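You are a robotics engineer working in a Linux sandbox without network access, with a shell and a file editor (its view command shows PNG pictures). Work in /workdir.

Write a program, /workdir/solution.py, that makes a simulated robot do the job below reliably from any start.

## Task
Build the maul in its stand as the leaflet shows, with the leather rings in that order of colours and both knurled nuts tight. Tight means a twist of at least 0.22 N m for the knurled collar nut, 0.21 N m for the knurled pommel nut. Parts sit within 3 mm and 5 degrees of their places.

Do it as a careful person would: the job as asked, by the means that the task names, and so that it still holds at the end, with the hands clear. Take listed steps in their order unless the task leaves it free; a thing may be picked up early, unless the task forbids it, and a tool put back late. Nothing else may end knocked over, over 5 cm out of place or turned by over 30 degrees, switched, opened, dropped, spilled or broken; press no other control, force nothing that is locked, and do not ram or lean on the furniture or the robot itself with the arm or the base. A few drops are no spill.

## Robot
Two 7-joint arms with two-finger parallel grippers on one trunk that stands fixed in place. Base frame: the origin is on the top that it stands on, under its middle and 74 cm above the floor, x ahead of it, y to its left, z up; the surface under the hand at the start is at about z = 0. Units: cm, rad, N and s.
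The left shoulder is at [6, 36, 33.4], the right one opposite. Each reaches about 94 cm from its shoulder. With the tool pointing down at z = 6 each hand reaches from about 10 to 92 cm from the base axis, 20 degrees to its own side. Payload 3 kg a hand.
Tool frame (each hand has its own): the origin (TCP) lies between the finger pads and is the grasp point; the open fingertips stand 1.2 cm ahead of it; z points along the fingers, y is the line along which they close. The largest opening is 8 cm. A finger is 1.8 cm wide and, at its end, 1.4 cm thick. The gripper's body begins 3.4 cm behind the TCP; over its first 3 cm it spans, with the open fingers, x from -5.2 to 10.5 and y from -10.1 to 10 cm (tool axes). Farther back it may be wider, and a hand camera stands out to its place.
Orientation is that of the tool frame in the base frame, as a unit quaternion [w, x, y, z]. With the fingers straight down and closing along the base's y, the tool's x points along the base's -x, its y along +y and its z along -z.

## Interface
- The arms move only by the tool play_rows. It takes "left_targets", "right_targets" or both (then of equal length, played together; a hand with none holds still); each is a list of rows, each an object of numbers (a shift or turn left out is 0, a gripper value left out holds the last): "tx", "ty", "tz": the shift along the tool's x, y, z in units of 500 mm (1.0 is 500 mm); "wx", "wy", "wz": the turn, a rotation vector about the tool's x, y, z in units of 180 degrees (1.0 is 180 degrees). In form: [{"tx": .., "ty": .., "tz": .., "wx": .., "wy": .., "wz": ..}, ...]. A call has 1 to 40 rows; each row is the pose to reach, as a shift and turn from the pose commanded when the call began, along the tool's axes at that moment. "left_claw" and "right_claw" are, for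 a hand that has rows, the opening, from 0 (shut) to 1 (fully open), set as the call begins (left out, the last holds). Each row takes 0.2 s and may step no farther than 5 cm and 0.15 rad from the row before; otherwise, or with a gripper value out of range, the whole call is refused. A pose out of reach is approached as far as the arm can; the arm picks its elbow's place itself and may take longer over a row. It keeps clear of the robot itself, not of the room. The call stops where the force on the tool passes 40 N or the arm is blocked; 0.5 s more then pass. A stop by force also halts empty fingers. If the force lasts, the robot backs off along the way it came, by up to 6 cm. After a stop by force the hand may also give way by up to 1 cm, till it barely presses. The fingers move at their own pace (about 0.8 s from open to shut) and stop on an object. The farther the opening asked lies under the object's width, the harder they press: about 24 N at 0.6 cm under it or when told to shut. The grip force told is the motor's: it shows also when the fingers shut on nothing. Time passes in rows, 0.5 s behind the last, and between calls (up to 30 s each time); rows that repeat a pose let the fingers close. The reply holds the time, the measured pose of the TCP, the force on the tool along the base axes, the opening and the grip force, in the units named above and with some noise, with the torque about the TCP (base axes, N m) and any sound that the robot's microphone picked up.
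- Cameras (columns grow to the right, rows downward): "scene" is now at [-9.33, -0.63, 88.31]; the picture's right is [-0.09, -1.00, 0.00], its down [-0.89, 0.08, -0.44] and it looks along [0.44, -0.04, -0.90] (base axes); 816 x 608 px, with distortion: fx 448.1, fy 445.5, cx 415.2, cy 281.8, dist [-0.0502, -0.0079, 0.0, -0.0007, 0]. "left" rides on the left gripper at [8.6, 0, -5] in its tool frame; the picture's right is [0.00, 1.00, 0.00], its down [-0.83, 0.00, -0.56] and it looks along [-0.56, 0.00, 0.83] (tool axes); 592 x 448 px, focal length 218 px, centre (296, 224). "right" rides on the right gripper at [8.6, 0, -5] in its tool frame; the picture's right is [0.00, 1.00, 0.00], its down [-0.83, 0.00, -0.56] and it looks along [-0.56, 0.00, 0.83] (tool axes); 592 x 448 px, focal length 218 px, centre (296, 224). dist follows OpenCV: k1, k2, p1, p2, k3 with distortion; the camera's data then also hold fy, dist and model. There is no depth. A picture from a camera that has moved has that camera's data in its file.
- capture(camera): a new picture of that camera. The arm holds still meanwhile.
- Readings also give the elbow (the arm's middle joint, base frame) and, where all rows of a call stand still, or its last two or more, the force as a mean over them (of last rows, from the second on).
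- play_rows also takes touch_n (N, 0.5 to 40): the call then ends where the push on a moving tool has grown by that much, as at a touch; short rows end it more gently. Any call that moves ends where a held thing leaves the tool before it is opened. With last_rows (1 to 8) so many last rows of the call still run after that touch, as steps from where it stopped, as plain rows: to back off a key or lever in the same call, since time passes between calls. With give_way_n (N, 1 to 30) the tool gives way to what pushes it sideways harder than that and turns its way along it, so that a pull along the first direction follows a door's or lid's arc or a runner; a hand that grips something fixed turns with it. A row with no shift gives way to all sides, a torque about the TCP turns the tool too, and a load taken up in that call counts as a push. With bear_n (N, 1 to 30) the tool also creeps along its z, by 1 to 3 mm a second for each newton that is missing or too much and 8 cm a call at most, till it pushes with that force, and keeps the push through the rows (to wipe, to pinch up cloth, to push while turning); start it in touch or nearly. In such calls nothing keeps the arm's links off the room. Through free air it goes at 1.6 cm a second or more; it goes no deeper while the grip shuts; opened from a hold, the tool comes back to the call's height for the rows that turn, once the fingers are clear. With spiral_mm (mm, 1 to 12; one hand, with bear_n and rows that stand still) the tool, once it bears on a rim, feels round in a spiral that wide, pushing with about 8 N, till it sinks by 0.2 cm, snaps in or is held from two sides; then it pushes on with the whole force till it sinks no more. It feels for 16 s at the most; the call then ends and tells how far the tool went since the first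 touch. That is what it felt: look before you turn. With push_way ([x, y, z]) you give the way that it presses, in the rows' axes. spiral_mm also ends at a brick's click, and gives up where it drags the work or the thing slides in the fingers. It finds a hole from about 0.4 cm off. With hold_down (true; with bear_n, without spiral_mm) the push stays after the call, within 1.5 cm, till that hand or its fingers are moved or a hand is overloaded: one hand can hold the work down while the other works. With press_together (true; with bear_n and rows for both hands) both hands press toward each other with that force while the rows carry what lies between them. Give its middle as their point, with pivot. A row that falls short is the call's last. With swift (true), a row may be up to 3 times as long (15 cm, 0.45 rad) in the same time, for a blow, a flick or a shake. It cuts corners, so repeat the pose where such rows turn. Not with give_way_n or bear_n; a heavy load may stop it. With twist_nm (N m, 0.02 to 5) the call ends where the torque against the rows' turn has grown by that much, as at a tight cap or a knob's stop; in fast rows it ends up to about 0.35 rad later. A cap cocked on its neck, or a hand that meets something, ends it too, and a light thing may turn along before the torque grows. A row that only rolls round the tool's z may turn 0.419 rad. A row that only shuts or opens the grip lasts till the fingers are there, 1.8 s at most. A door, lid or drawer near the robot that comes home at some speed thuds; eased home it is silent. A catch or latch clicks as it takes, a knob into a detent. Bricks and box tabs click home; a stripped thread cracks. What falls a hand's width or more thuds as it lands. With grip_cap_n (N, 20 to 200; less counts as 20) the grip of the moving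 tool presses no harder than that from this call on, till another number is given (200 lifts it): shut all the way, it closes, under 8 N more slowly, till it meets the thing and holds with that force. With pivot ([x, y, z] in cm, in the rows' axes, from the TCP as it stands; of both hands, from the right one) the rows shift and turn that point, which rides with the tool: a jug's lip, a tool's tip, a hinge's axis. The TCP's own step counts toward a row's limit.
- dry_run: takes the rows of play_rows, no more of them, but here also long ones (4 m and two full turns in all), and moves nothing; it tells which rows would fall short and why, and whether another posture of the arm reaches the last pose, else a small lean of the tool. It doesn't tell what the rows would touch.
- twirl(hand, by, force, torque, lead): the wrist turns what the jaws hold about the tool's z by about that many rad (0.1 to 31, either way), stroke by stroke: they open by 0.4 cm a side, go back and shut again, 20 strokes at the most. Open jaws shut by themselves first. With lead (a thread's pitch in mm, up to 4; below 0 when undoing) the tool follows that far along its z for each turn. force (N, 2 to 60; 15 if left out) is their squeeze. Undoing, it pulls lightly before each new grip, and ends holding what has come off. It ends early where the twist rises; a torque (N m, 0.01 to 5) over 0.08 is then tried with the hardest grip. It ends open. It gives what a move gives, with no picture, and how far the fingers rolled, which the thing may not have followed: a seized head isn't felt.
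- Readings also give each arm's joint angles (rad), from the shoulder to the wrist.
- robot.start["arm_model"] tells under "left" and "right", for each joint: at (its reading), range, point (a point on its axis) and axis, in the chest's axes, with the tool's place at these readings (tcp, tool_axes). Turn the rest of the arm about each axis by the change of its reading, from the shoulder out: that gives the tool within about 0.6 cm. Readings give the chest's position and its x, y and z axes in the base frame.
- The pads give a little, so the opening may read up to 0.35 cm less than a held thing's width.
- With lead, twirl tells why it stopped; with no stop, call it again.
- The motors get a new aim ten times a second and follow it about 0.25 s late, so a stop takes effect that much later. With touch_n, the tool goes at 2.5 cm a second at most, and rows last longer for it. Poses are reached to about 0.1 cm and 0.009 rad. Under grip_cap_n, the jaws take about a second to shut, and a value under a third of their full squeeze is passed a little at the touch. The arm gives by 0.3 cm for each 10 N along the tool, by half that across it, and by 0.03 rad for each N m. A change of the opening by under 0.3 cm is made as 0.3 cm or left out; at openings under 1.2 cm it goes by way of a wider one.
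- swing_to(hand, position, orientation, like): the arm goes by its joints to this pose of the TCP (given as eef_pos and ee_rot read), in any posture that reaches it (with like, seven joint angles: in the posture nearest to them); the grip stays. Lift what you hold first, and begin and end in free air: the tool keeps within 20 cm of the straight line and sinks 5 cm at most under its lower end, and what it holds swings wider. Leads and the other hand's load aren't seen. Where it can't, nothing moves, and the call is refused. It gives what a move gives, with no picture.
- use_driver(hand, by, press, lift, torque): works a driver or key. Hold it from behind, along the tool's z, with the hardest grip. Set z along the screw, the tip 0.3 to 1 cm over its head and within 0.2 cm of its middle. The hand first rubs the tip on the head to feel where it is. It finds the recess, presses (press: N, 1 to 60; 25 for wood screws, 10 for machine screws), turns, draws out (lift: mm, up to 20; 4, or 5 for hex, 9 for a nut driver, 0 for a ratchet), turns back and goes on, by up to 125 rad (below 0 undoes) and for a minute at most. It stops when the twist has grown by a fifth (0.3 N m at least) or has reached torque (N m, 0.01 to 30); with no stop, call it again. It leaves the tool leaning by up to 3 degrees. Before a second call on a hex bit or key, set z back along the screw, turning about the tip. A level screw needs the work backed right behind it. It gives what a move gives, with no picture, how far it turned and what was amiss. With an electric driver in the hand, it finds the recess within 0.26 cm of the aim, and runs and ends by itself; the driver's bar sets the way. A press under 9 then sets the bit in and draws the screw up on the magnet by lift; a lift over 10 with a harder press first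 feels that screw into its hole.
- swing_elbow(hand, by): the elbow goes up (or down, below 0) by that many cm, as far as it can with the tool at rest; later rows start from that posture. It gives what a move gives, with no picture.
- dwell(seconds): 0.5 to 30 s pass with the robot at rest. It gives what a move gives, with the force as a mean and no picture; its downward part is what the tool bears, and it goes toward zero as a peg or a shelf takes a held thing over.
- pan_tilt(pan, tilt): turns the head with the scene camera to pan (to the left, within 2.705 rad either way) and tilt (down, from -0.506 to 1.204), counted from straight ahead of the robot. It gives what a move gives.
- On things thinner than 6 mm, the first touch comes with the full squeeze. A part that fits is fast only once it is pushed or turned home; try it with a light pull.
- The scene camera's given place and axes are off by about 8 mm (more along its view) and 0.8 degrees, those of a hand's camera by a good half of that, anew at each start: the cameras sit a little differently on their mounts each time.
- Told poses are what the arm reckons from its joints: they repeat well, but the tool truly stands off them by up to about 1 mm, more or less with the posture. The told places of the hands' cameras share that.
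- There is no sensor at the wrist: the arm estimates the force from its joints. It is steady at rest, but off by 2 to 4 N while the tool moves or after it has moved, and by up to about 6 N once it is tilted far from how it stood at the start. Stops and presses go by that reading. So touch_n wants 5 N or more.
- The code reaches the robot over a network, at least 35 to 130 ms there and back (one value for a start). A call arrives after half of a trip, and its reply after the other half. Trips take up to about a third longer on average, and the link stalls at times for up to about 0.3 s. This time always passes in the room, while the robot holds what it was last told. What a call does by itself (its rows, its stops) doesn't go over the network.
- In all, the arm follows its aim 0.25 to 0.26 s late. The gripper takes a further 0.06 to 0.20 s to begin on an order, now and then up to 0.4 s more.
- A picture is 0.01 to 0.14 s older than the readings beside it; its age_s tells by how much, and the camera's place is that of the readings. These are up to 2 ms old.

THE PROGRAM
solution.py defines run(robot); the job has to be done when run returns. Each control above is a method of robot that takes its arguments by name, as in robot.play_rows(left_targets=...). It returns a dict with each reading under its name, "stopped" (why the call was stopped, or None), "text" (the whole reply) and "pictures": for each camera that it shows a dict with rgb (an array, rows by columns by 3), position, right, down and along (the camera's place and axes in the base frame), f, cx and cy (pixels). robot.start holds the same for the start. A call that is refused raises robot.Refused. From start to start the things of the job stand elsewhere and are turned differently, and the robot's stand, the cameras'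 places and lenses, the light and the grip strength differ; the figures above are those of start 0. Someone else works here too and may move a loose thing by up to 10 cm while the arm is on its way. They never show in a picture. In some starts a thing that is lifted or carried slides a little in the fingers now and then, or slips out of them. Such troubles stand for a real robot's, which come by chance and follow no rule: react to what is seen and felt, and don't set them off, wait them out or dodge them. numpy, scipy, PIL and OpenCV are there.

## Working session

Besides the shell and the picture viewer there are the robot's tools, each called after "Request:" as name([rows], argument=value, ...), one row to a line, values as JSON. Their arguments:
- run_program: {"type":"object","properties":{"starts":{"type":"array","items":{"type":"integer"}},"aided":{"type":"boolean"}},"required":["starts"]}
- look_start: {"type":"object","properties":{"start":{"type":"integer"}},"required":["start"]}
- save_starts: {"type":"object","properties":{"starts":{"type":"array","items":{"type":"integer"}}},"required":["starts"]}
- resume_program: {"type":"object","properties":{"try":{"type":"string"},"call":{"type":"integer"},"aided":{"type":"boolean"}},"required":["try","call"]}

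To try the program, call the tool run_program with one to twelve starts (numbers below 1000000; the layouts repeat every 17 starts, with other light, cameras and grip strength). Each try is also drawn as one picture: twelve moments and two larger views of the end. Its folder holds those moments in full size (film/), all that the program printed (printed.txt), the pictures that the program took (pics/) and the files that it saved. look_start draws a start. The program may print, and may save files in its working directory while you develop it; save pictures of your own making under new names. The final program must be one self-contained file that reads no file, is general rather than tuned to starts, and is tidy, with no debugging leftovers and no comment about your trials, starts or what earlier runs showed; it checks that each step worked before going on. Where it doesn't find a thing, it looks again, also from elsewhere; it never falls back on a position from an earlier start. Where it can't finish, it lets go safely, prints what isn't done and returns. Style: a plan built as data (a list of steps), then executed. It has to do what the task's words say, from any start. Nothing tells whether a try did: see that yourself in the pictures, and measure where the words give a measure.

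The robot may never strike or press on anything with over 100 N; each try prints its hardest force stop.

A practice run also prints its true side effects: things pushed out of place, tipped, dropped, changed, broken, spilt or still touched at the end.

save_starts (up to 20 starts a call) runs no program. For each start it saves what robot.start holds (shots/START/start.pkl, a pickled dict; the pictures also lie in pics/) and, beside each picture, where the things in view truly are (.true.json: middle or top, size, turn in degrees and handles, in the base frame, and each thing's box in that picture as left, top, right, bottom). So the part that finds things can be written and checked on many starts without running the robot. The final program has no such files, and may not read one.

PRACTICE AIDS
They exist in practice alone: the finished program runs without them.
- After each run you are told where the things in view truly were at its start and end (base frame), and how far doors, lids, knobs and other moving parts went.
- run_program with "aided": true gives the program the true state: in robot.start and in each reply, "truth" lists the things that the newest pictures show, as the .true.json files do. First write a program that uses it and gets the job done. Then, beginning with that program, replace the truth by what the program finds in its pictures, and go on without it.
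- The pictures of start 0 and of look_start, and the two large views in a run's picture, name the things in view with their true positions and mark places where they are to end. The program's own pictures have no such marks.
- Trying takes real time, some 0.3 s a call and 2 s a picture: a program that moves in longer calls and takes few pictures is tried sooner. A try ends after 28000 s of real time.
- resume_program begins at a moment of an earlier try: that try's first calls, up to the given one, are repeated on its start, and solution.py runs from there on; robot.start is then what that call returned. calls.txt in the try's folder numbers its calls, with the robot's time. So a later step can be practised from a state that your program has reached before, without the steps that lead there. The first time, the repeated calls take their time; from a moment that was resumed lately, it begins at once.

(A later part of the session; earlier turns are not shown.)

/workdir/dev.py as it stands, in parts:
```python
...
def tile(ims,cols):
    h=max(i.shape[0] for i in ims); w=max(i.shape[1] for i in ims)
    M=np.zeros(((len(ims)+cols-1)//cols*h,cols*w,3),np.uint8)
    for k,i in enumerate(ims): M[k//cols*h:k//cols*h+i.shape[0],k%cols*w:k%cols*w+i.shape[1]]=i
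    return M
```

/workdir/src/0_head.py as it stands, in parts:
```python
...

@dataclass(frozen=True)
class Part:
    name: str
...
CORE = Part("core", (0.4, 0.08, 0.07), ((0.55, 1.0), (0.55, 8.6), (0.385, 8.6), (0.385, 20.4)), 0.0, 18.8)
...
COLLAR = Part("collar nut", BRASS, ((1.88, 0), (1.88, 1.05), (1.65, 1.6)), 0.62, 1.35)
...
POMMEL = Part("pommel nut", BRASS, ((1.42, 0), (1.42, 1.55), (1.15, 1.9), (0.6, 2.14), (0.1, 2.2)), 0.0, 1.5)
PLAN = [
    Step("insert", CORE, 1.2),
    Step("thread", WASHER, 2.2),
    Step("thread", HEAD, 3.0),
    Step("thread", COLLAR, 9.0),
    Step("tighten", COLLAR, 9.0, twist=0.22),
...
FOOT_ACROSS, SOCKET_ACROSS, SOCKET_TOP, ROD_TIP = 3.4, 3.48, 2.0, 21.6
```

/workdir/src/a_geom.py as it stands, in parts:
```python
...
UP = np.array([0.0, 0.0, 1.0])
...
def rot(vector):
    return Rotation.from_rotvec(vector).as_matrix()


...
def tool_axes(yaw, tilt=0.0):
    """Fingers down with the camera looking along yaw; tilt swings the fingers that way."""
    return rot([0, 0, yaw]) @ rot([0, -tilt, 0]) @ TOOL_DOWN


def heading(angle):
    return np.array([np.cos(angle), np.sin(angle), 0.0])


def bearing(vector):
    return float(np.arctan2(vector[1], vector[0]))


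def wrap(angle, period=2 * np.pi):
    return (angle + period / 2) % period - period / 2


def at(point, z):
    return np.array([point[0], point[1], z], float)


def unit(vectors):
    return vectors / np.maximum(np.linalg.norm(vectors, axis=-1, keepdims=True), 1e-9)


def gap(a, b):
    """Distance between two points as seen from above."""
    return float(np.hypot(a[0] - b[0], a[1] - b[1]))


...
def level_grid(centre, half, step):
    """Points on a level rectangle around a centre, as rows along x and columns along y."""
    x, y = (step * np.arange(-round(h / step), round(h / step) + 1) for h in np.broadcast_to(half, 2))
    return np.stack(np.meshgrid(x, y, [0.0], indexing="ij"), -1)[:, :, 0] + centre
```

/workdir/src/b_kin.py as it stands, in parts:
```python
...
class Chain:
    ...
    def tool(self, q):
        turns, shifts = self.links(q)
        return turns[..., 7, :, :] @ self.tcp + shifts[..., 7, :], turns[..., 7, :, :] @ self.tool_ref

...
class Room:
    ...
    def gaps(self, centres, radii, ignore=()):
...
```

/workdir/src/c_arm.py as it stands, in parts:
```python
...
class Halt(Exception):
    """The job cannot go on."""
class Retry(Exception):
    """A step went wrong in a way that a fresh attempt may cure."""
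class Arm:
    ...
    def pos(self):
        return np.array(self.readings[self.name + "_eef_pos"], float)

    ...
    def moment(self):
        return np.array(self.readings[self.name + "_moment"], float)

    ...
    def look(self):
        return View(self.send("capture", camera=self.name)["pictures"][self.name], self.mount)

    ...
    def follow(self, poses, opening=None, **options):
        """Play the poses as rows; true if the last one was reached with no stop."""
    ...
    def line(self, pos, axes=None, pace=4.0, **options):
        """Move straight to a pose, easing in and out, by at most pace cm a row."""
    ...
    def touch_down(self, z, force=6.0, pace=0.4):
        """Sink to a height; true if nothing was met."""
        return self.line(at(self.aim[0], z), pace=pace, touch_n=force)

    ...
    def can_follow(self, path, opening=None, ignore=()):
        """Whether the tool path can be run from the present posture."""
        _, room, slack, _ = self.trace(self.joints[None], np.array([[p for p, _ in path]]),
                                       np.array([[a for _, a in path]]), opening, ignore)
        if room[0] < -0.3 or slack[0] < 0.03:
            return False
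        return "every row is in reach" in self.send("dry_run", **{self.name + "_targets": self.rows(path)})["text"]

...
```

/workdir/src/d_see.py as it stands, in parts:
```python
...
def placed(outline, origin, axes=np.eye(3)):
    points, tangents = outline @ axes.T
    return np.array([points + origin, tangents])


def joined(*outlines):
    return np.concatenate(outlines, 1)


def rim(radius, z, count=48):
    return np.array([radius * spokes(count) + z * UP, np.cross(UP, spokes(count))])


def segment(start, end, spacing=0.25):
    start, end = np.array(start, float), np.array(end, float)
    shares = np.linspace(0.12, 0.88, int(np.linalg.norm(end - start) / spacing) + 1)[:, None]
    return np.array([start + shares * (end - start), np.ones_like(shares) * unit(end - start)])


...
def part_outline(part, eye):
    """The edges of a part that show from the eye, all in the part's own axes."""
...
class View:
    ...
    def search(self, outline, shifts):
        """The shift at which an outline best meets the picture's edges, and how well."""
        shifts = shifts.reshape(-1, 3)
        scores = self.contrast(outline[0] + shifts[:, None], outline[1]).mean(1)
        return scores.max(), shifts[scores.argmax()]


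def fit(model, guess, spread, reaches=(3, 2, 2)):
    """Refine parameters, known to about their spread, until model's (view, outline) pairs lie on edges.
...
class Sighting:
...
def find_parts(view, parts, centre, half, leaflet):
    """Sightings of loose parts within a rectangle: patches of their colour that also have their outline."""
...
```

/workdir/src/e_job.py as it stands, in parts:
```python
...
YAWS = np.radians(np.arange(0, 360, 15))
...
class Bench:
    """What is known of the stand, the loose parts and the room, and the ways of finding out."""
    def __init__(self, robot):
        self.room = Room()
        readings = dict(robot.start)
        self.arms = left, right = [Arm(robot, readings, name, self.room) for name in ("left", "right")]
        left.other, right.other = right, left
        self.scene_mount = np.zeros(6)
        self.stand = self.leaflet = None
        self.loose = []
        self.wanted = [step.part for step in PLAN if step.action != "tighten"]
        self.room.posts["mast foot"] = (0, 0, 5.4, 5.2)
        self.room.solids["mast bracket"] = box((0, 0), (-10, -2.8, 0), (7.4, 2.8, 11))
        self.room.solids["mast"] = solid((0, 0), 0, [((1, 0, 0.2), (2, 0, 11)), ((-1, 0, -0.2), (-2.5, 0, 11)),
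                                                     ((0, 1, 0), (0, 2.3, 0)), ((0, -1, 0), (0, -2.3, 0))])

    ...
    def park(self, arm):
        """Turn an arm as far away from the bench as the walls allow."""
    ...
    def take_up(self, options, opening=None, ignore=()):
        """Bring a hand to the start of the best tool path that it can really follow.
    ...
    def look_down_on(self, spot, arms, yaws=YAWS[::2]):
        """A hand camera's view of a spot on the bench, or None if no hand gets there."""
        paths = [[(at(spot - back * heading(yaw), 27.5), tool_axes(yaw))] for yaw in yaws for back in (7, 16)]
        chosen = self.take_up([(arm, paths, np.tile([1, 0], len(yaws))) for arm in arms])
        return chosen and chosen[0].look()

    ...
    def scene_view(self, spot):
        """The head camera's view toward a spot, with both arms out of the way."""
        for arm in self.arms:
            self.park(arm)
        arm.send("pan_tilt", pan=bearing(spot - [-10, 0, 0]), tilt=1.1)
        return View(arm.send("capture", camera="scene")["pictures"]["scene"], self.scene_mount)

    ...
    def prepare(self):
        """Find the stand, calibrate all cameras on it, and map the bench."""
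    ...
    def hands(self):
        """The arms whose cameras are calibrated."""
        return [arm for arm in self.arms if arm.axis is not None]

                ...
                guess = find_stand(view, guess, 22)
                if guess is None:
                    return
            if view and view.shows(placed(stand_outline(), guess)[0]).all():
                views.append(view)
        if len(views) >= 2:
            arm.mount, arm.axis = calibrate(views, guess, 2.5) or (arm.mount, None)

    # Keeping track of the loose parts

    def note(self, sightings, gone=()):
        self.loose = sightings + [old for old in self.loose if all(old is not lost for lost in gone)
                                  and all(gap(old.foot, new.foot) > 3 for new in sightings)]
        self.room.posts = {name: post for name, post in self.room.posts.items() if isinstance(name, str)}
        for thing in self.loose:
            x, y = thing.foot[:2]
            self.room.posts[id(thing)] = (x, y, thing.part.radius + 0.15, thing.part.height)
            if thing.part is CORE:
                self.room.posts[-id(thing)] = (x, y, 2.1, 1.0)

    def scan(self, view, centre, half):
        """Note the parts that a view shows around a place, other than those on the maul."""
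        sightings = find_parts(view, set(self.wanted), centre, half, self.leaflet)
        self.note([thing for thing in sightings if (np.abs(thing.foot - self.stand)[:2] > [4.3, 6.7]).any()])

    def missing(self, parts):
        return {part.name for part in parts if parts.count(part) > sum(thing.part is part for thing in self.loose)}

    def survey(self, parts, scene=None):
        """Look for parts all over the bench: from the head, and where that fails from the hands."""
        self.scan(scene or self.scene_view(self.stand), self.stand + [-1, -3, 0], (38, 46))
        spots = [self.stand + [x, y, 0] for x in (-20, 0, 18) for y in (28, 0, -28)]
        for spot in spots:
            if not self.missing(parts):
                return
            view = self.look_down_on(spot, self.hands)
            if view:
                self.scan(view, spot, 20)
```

```bash
cd /workdir && python3 - <<'EOF'
s=open('src/e_job.py').read()
s=s.replace('''        paths = [[(at(spot - back * heading(yaw), 27.5), tool_axes(yaw))] for yaw in yaws for back in (7, 16)]
        chosen = self.take_up([(arm, paths, np.tile([1, 0], len(yaws))) for arm in arms])
''','''        paths = [[(at(spot - back * heading(yaw), 29.5), tool_axes(yaw))] for yaw in yaws for back in (7, 1, 15, -4)]
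        chosen = self.take_up([(arm, paths, np.tile([1, 0.5, 0, -0.5], len(yaws))) for arm in arms])
''')
a=s.index('    # Keeping track')
s=s[:a]+'''    # Keeping track of the loose parts

    def note(self, things):
        self.loose = things
        self.room.posts = {name: post for name, post in self.room.posts.items() if isinstance(name, str)}
        for thing in things:
            self.room.posts[thing] = (*thing.foot[:2], thing.part.radius + 0.15, thing.part.height)

    def forget(self, thing):
        self.note([other for other in self.loose if other is not thing])

    def scan(self, view, centre, half):
        """Note the parts that a view shows around a place, and give them."""
        close = np.linalg.norm(view.eye - centre) < 30
        seen = [thing for thing in find_parts(view, dict.fromkeys(self.wanted), centre, half, self.leaflet)
                if (np.abs(thing.foot - self.stand)[:2] > [4.3, 6.7]).any()
                and (close or all(gap(thing.foot, place) > 1.5 for place in self.mistaken))]
        self.note(seen + [old for old in self.loose if all(gap(old.foot, new.foot) > 3 for new in seen)])
        return seen

    def missing(self, parts):
        return any(parts.count(part) > sum(thing.part is part for thing in self.loose) for part in parts)

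    def survey(self, parts, scene=None):
        """Look for parts all over the bench: from the head, and where that fails from the hands."""
        self.scan(scene or self.scene_view(self.stand), self.stand + [-1, -3, 0], (38, 46))
        for spot in self.stand + [(x, y, 0) for x in (-20, 0, 18) for y in (28, 0, -28)]:
            if not self.missing(parts):
                return
            view = self.look_down_on(spot, self.hands)
            if view:
                self.scan(view, spot, 20)

    def locate(self, part):
        if self.missing([part]):
            self.survey([part])
        if self.missing([part]):
            raise Retry(f"no {part.name} is to be seen")
        return max((thing for thing in self.loose if thing.part is part), key=lambda thing: thing.score)

    def free_spots(self):
        """Places beside the stand with room to put a part down and take it again, the best first."""
        spots = level_grid(self.stand - 5 * heading(0), (12, 28), 4.0).reshape(-1, 3)
        room = self.room.gaps(spots[:, None] + UP, np.zeros(1))
        away = np.linalg.norm(spots - self.stand, axis=1)
        reach = np.min([np.linalg.norm((spots - arm.chain.shoulder)[:, :2], axis=1) for arm in self.arms], 0)
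        merit = np.minimum(room, 6) - 0.1 * np.abs(away - 15) + 0.2 * np.minimum(reach, 38)
        return [spots[i] for i in np.argsort(-merit) if room[i] > 4 and away[i] > 11][:6]
'''
s=s.replace("        self.loose = []\n","        self.loose = []\n        self.mistaken = []  # places where a closer look showed no part\n")
open('src/e_job.py','w').write(s)
s=open('src/d_see.py').read()
s=s.replace("@dataclass\nclass Sighting:","@dataclass(eq=False)\nclass Sighting:")
s+='''

def sharpen(view, thing):
    """Fit a sighting to a fraction of a pixel."""
    axes = rot(thing.yaw * UP)
    outline = part_outline(thing.part, (view.eye - thing.foot) @ axes)
    found, _ = fit(lambda values: [(view, placed(outline, at(values, 0), rot(values[2] * UP)))],
                   [*thing.foot[:2], thing.yaw], np.array([0.5, 0.5, 0.2 if thing.part is CORE else 1e-3]))
    thing.foot, thing.yaw = at(found, 0), found[2]


def find_held(view, part, foot, axes, tcp, tool):
    """The pose of a part between the fingers, where it may have slid or swung from the pose expected."""
    outline = part_outline(part, (view.eye - foot) @ axes)

    def pose(values):
        turn = rot(values[3] * tool[:, 1] + values[4] * tool[:, 0])
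        return tcp + turn @ (foot - tcp) + tool @ values[:3], turn @ axes @ rot(values[5] * UP)

    slides = level_grid(0, 1.0, 0.1)[..., [0, 2, 1]]
    options = []
    for swing in np.linspace(-1, 1, 11) * min(0.5, 2 / part.grip):
        score, shift = view.search(placed(outline, *pose(np.array([0, 0, 0, swing, 0, 0]))), slides @ tool.T)
        options.append((score - 0.1 * abs(swing) - 0.03 * np.linalg.norm(shift), [*(shift @ tool), swing, 0, 0]))
    score, guess = max(options, key=lambda option: option[0])
    spread = np.array([0.2, 0.1, 0.2, 0.1, 0.01, 0.1 if part is CORE else 1e-3])
    found, quality = fit(lambda values: [(view, placed(outline, *pose(values)))], guess, spread)
    return *pose(found), quality


def find_on_rod(view, part, axis, low, high):
    """The height of a part's foot on the rod, and how well its outline fits there."""
    options = []
    for z in np.arange(low, high + 0.5, 0.5):
        outline = placed(part_outline(part, view.eye - at(axis, z)), at(axis, z))
        score, shift = view.search(outline, np.linspace(-0.3, 0.3, 13)[:, None, None, None] * UP + level_grid(0, 0.1, 0.1))
        options.append((score, z + shift[2]))
    score, z = max(options)
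    outline = part_outline(part, view.eye - at(axis, z))
    found, _ = fit(lambda values: [(view, placed(outline, values))], at(axis, z), np.array([0.03, 0.03, 0.3]))
    return found[2], score


def find_rod_tip(view, axis):
    """Where the tip of the rod stands, near where it is expected, and the fit's quality."""
    side = unit(np.cross(UP, view.eye - axis)) * 0.385
    outline = joined(rim(0.36, ROD_TIP, 16), *(segment(s * side + 20.4 * UP, s * side + ROD_TIP * UP, 0.1) for s in (-1, 1)))
    _, shift = view.search(placed(outline, axis), level_grid(0, 0.3, 0.03))
    found, quality = fit(lambda values: [(view, placed(outline, at(values, 0)))], (axis + shift)[:2],
                         np.array([0.2, 0.2]), (2, 2))
    return at(found, 0), quality
'''
open('src/d_see.py','w').write(s)
EOF
cat > src/f_job.py <<'EOF'


# ---------------------------------------------------------------- the job

SEARCH = np.array([(0, 0), (0, 0), (1, 0), (-1, 0), (0, 1), (0, -1)])


class Job:
    """Carries out the steps of the plan and recovers from what goes wrong."""

    PITCH = 0.15

    def __init__(self, robot):
        self.bench = Bench(robot)
        self.arm = None      # the arm at work
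        self.way_out = []    # poses that lead its hand back into free air
        self.held = None     # the part in its fingers, with its foot and axes in the tool's axes
        self.released = None

    # Holding a part

    def hold(self, part, foot, axes):
        arm = self.arm
        self.held = part, (foot - arm.pos) @ arm.axes, arm.axes.T @ axes
        heights = np.arange(min(part.height / 2, 1.5), part.height, 1.5)
        arm.load = [(*(self.held[1] + z * self.held[2][:, 2]), max(part.radius, 2.0 * (z < 2))) for z in heights]

    def let_go(self):
        self.arm.grip(2 * self.held[0].radius + 1.6)
        self.held, self.arm.load = None, []

    def holds(self, part):
        """Whether the fingers stand as far apart as the part is wide."""
        width = 2 * part.profile[-1 if part is CORE else 0][0]
        return -0.35 < self.arm.width - width < 0.2

    def inspect_hold(self):
        """Look at the held part: the view, and the part's foot and axes as they now are."""
        arm, (part, foot, axes) = self.arm, self.held
        view = arm.look()
        if not self.holds(part):
            raise Retry(f"the {part.name} has slipped out of the fingers")
        foot, axes, quality = find_held(view, part, arm.pos + arm.axes @ foot, arm.axes @ axes, arm.pos, arm.axes)
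        self.hold(part, foot, axes)
        return view, foot, axes

    def back_out(self):
        while self.way_out:
            self.arm.line(*self.way_out.pop())

    def pick(self, part):
        """Take a loose part off the bench; true if it is held so that it can go onto the maul."""
        bench, opening = self.bench, 2 * part.radius + 1.4 + (part is CORE)
        thing = bench.locate(part)
        for tilts, standoff in (([0], 13.5), ([0, 0.26, -0.26], 8), ([0.47, -0.52, -0.78], 8)):
            grasps = [(at(thing.foot, max(part.grip, 1.2 * np.cos(tilt) + 0.9 * abs(np.sin(tilt)) + 0.13)),
                       tool_axes(yaw, tilt)) for tilt in tilts for yaw in YAWS]
            paths = [[(pos - back * axes[:, 2], axes) for back in (standoff, 7.5, 4.5, 2, 0)] for pos, axes in grasps]
            bias = np.array([-3 * np.arccos(-axes[2, 2]) for _, axes in grasps])
            chosen = bench.take_up([(arm, paths, bias) for arm in bench.hands], opening, [thing])
            if chosen:
                break
        else:
            raise Retry(f"no hand can get at the {part.name}")
        self.arm = arm = chosen[0]
        path = paths[chosen[1]]
        for pose, half in ((path[0], 13), (path[2], 6)):
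            arm.reach(*pose, opening=opening)
            seen = bench.scan(view := arm.look(), thing.foot, half)
            same = [other for other in seen if other.part is part and gap(other.foot, thing.foot) < 1.2]
            if not same:
                bench.forget(thing)
                bench.mistaken.append(thing.foot)
                raise Retry(f"the {part.name} is not where it was seen")
            thing = same[0]
            sharpen(view, thing)
            self.way_out = [path[0]]
            path = [(pos + at(thing.foot - path[-1][0], 0), axes) for pos, axes in path]
            if not arm.can_follow(path[2:], opening, [thing]):
                raise Retry(f"the way to the {part.name} is not clear")
        arm.reach(*path[2])
        self.way_out = [path[0]]
        if not arm.line(*path[-1], pace=0.5, touch_n=7):
            raise Retry(f"the fingers met something on their way to the {part.name}")
        arm.grip(0)
        if not self.holds(part):
            arm.grip(opening)
            raise Retry(f"the fingers missed the {part.name}")
        bench.forget(thing)
        closing = arm.axes[:, 1]
        self.hold(part, thing.foot - closing * (closing @ (thing.foot - arm.pos)), rot(thing.yaw * UP))
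        self.inspect_hold()
        self.back_out()
        return arm.axes[2, 2] < -0.99

    def put_down(self):
        """Set the held part down on a free spot, from where it can be taken afresh."""
        arm, bench = self.arm, self.bench
        _, foot, axes = self.inspect_hold()
        part = self.held[0]
        upright = rot(np.cross(axes[:, 2], UP)) @ arm.axes
        offset = upright @ self.held[1]
        spots = bench.free_spots()
        ends = [(spot - rot(yaw * UP) @ offset, rot(yaw * UP) @ upright) for spot in spots for yaw in YAWS[::2]]
        paths = [[(pos + z * UP, axes) for z in (12, 6, 0.2)] for pos, axes in ends]
        chosen = bench.take_up([(arm, paths, -0.1 * (np.arange(len(paths)) // 12))], 2 * part.radius + 1.6)
        if not chosen:
            raise Retry(f"there is no place to put the {part.name} down")
        above, _, (pos, _) = paths[chosen[1]]
        self.way_out = [above]
        arm.reach(pos + 2 * UP)
        arm.touch_down(pos[2] - 0.6)
        foot = at(arm.pos + arm.axes @ self.held[1], 0)
        self.let_go()
        bench.note(bench.loose + [Sighting(part, foot, 1.0)])
        self.back_out()

    def carry(self, part, heights, yaws_of):
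        """Fetch a part and bring it over the stand, to the first of the given foot heights."""
        if not self.pick(part):
            self.put_down()
            if not self.pick(part):
                raise Retry(f"the {part.name} cannot be taken from straight above")
        arm = self.arm
        paths = [[(at(arm.axis, z + part.grip), tool_axes(yaw)) for z in heights] for yaw in yaws_of()]
        chosen = self.bench.take_up([(arm, paths, 0)], 2 * part.radius + 1.6, ["rod", "stack", "stand"])
        if not chosen:
            raise Retry(f"the {arm.name} hand cannot bring the {part.name} over the stand")
        self.way_out = [paths[chosen[1]][0]]

    # The steps

    def insert(self, step):
        """Stand the core's hexagonal foot in the socket."""
        def askew(axes):
            return wrap(bearing(axes[:, 0]) - np.pi / 2, np.pi / 3)

        self.carry(CORE, (11, 6, step.seat), lambda: askew(tool_axes(0) @ self.held[2]) * -1 + np.arange(6) * np.pi / 3)
        arm = self.arm
        for nudge in 0.09 * SEARCH:
            for _ in range(2):
                _, foot, axes = self.inspect_hold()
                turn = rot(np.cross(axes[:, 2], UP) - askew(axes) * UP)
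                arm.reach(at(arm.axis[:2] + nudge, SOCKET_TOP + 0.9) + turn @ (arm.aim[0] - foot), turn @ arm.aim[1])
            above = arm.aim
            arm.touch_down(arm.aim[0][2] - 2.1)
            if (arm.pos + arm.axes @ self.held[1])[2] < step.seat + 0.35:
                break
            arm.reach(*above)
        else:
            raise Retry("the core's foot does not enter the socket")
        self.release(step)

    def thread(self, step):
        """Pass a part over the tip of the rod, as far down as the hand can follow, and let it go."""
        part = step.part
        hover = ROD_TIP + 1.0 + (part.grip + 5) * part.radius / (8.6 - part.radius)
        lowest = max(step.seat - 0.1, ROD_TIP - 2.3 - part.grip)
        self.carry(part, (hover, ROD_TIP, lowest), lambda: YAWS)
        arm = self.arm
        for nudge in 0.17 * SEARCH:
            view, foot, axes = self.inspect_hold()
            if axes[2, 2] < np.cos(0.12) or gap(foot, arm.pos) > 0.6:
                raise Retry(f"the {part.name} has slid in the fingers")
            tip, quality = find_rod_tip(view, arm.axis)
            arm.reach(at(tip[:2] + nudge, ROD_TIP + 0.6) + arm.aim[0] - foot)
            arm.touch_down(arm.aim[0][2] - (ROD_TIP + 0.6 - lowest), 5)
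            if (arm.pos + arm.axes @ self.held[1])[2] < ROD_TIP - 0.27:
                break
            arm.reach(*self.way_out[0])
        else:
            raise Retry(f"the {part.name} does not go over the rod")
        self.release(step)

    def release(self, step):
        self.let_go()
        self.released = step
        self.bench.room.posts["rod"] = (*self.bench.stand[:2], 0.7, ROD_TIP + 1.5 * (step.part is POMMEL))
        self.way_out = [(at(self.arm.pos, 26.5), self.arm.aim[1])]
        self.back_out()
        if not self.is_on(step, self.arm):
            raise Retry(f"the {step.part.name} is not seen in its place")

    def is_on(self, step, arm):
        """Whether the hand's camera shows the part in its place; a nut may yet sit at the top of its thread."""
        play = 1.4 if step.part in (COLLAR, POMMEL) else 0
        z, score = find_on_rod(arm.look(), step.part, arm.axis, step.seat - 1, step.seat + play + 1)
        return score > 0.35 and -0.4 < z - step.seat < play + 0.4

    def tighten(self, step):
        """Run a nut down its thread in strokes, then wring it with the hardest grip until the fingers slip."""
        part, bench = step.part, self.bench
        opening, sideways = 2 * part.radius + 1.3, part is COLLAR
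        tilt, grip, back, rise = (0.96, 1.1, 9, 0) if sideways else (0, 1.45, 0, 4.5)
        for span in (2.4, 1.6, 1.0) if sideways else (4.0, 2.4):
            options = []
            for arm in bench.hands:
                middle = at(arm.axis, step.seat + grip + 0.3)
                options.append((arm, [[(middle - share * (back * heading(yaw) - rise * UP), tool_axes(yaw, tilt))
                                       for share in (1, 0.5)]
                                      + [(middle, tool_axes(yaw - turn, tilt)) for turn in np.linspace(0, span, 9)]
                                      for yaw in YAWS], 0))
            chosen = bench.take_up(options, opening, ["rod", "stack"])
            if chosen:
                break
        else:
            raise Retry(f"no hand can get at the {part.name} on the rod")
        self.arm = arm = chosen[0]
        first, outside = YAWS[chosen[1]], arm.aim
        arm.grip(opening)
        self.way_out = [outside]

        def pose(foot, turn):
            return at(arm.axis, foot + grip - turn * self.PITCH / (2 * np.pi)), tool_axes(first - turn, tilt)

        def stroke(foot, turn, **options):
            """Grip, turn clockwise, open and come back; true if the twist ended the turn."""
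            arm.grip(0)
            if not self.holds(part):
                arm.grip(opening)
                raise Retry(f"the fingers missed the {part.name}")
            turns = np.linspace(0, turn, int(np.ceil(turn / (0.13 if sideways else 0.3))) + 1)
            m0 = arm.moment[2]
            stopped = not arm.follow([pose(foot, t) for t in [*turns[1:], turn]], **options)
            m1 = arm.moment[2]
            arm.grip(opening)
            reached = wrap(first - bearing(arm.axes[:, 1]) + np.pi / 2 - turn / 2) + turn / 2
            print("stroke", round(foot, 2), round(turn, 2), round(reached, 2), stopped, m0, m1, arm.moment[2])
            arm.follow([pose(foot, t) for t in [*turns[turns < reached][::-1], 0.0]])
            return stopped

        foot, firm = find_on_rod(arm.look(), part, arm.axis, step.seat, step.seat + 1.4)[0], 0
        for _ in range(30):
            arm.reach(*pose(foot, 0))
            foot, score = find_on_rod(arm.look(), part, arm.axis, step.seat, foot)
            print("nut at", foot, score)
            left = (foot - step.seat) * 2 * np.pi / self.PITCH
            if firm >= 3 and left < 6:
                break
            if left < 4:
                for _ in range(2):
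                    firm += stroke(foot, 0.6, twist_nm=step.twist + 0.03)
                continue
            for turn in np.diff(np.linspace(0, 0.8 * left - 2, int((0.8 * left - 2) / span) + 2))[:8]:
                if stroke(foot, turn, twist_nm=0.35):
                    break
                foot -= turn * self.PITCH / (2 * np.pi)
        else:
            raise Retry(f"the {part.name} does not get tight")
        self.back_out()

    # Running the plan

    def recover(self):
        """Get back to free air with empty fingers."""
        self.back_out()
        if self.held and self.holds(self.held[0]):
            self.put_down()
        elif self.held:
            self.held, self.arm.load = None, []

    def carry_out(self, step):
        for _ in range(6):
            try:
                self.recover()
                getattr(self, step.action)(step)
                break
            except Retry as trouble:
                print(f"{trouble}; trying again")
        else:
            raise Halt(f"the {step.part.name} could not be mounted")
        if step.action != "tighten":
            self.bench.wanted.remove(step.part)
        if step.part is not CORE:
            self.bench.room.posts["stack"] = (*self.bench.stand[:2], 2.7, step.seat + step.part.height + 1.1)
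EOF
cat > src/g_run.py <<'EOF'


def run(robot):
    job, done = Job(robot), 0
    try:
        job.bench.prepare()
        for step in PLAN:
            job.carry_out(step)
            done += 1
        print("The maul is built.")
    except (Halt, Retry) as trouble:
        print(f"Stopped: {trouble}. Not done:", ", ".join(f"{step.action} {step.part.name}" for step in PLAN[done:]))
    job.recover()
    for arm in job.bench.arms:
        job.bench.park(arm)
EOF
cat > devrun.py <<'EOF'


# ---- dev hooks
import time as _t
np.set_printoptions(precision=2,suppress=True,linewidth=200)
_LOG=open('log.txt','w'); _print=print
def print(*a):
    _print(*a,file=_LOG,flush=True)
    if isinstance(a[0],str) and any(k in a[0] for k in ('trying again','Stopped','built','!!')): _print(f'#{_SPY.n}',*a)
class Spy:
    def __init__(s,robot): s.r=robot; s.start=robot.start; s.Refused=robot.Refused; s.n=0; s.truth=[]
    def __getattr__(s,k):
        def f(**a):
            t=getattr(s.r,k)(**a); s.n+=1
            if k=='capture': s.truth=t.get('truth',[])
            h=a.get('hand') or ('left' if 'left_targets' in a else 'right' if 'right_targets' in a else None)
            extra=[l[:170] for l in t['text'].split('\n') if not l.startswith(('left_','right_','clock','chest','head pan','left joints','right joints','taken')) and 'every row is in reach' not in l]
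            if h and 'clock' in t and k!='dry_run' and extra:
                print(f"#{s.n} {t['clock']} {k[:5]} {h[0]}",t[h+'_eef_pos'],'F',t[h+'_force'],'w',t[h+'_width'],*extra)
            elif extra and k!='capture': print(f'#{s.n}',k,*extra)
            return t
        return f
def _true(part,near):
    T=[t for t in _SPY.truth if part.name in t['name'] and 'leaflet' not in t['name']]
    if not T: return ''
    t=min(T,key=lambda t:np.linalg.norm(np.array(t['centre'])-near)); return f"TRUE {t['centre']} yaw {t['yaw']} tilt {t['tilt']} z {t['foot_top_z']}"
def _wrap(name,show):
    f=globals()[name]
    def g(*a,**k):
        r=f(*a,**k); print(f'#{_SPY.n}',name,*show(r,*a)); return r
    globals()[name]=g
_wrap('calibrate',lambda r,v,*a:(len(v),r))
_wrap('sharpen',lambda r,v,t:(t.part.name,t.foot,round(float(np.degrees(t.yaw)),1),round(float(t.score),2),_true(t.part,t.foot)))
_wrap('find_held',lambda r,v,p,f,A,tcp,tool:(p.name,'foot',r[0],'intool',(r[0]-tcp)@tool,'lean',np.degrees(r[1][:,2]@tool)[:2].round(1),'yaw',round(np.degrees(bearing(r[1][:,0])),1),'q',round(r[2],2),_true(p,r[0])))
_wrap('find_on_rod',lambda r,v,p,ax,*a:(p.name,np.array(r),_true(p,at(ax,r[0]))))
_wrap('find_rod_tip',lambda r,v,ax:(r[0]-ax,round(r[1],2)))
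_run=run
def run(robot):
    global _SPY
    _SPY=Spy(robot); t=_t.process_time(); _run(_SPY)
    T=_SPY.capture(camera='scene').get('truth',[]); _print('cpu',round(_t.process_time()-t))
EOF
cat > mk.sh <<'EOF'
#!/bin/sh
cd /workdir; cat src/0_head.py src/a_geom.py src/d_see.py src/b_kin.py src/c_arm.py src/e_job.py src/f_job.py src/g_run.py "$@" > solution.py
EOF
sh mk.sh devrun.py; python3 -c "import solution"
```

```text
(no output)
```

Request:
run_program(starts=[1], aided=true)

```text
start 1: the program ran to its end; ended at 590 s after 338 calls; force stops 0; side effects: none; picture: runs/039_start1/film.png
truly, at the start (base frame, cm): maul core middle [59.9, 31.3, 10.2], turned -16.0 degrees; wide brass washer middle [42.9, 25.7, 0.4], turned 9.0 degrees; nylon head middle [14.1, 20.8, 3.0], turned 160.0 degrees; black leather ring middle [26.9, 2.3, 0.5], turned 98.0 degrees; cream leather ring middle [27.4, 31.3, 0.5], turned -12.0 degrees; brown leather ring middle [31.0, -24.6, 0.5], turned 38.0 degrees; brown leather ring middle [26.9, -13.1, 0.5], turned 7.0 degrees; red leather ring middle [9.8, -21.8, 0.5], turned 72.0 degrees; brown leather ring middle [44.0, 0.7, 0.5], turned -72.0 degrees; brown leather ring middle [36.7, -7.0, 0.5], turned 100.0 degrees; cream leather ring middle [16.4, 7.3, 0.5], turned 80.0 degrees; black leather ring middle [41.2, -23.3, 0.5], turned 101.0 degrees; butt plate middle [28.1, 15.9, 0.4], turned 44.0 degrees; knurled collar nut middle [29.4, 24.6, 0.8], turned 118.0 degrees; knurled pommel nut middle [34.8, 16.3, 1.1], turned -174.0 degrees; maul leaflet middle [61.0, -0.6, 13.3], turned -92.0 degrees
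truly, at the end (base frame, cm): maul core middle [36.0, 4.5, 11.4], turned -29.0 degrees; wide brass washer middle [35.9, 4.5, 2.6], turned -152.0 degrees; nylon head middle [36.0, 4.5, 6.0], turned 31.0 degrees; black leather ring middle [26.9, 2.3, 0.5], turned 98.0 degrees; cream leather ring middle [27.4, 31.3, 0.5], turned -12.0 degrees; brown leather ring middle [31.0, -24.6, 0.5], turned 38.0 degrees; brown leather ring middle [26.9, -13.1, 0.5], turned 7.0 degrees; red leather ring middle [9.8, -21.8, 0.5], turned 72.0 degrees; brown leather ring middle [44.0, 0.7, 0.5], turned -72.0 degrees; brown leather ring middle [36.7, -7.0, 0.5], turned 100.0 degrees; cream leather ring middle [16.4, 7.3, 0.5], turned 80.0 degrees; black leather ring middle [41.2, -23.3, 0.5], turned 101.0 degrees; butt plate middle [28.1, 15.9, 0.4], turned 44.0 degrees; knurled collar nut middle [36.0, 4.5, 9.8], turned 93.0 degrees; knurled pommel nut middle [34.8, 16.3, 1.1], turned -174.0 degrees
solution.py:1092: RuntimeWarning: invalid value encountered in arccos
  bias = np.array([-3 * np.arccos(-axes[2, 2]) for _, axes in grasps])
#105 the nylon head is not where it was seen; trying again
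#229 the fingers missed the collar nut; trying again
#254 the fingers missed the collar nut; trying again
#279 the fingers missed the collar nut; trying again
#292 the fingers missed the collar nut; trying again
#313 the fingers missed the collar nut; trying again
#332 the fingers missed the collar nut; trying again
#332 Stopped: the collar nut could not be mounted. Not done: tighten collar nut, thread black leather ring, thread cream leather ring, thread brown leather ring, thread brown leather ring, thread red leather ring, thread brown leather ring, thread brown leather ring, thread cream leather ring, thread black leather ring, thread butt plate, thread pommel nut, tighten pommel nut
cpu 10
```

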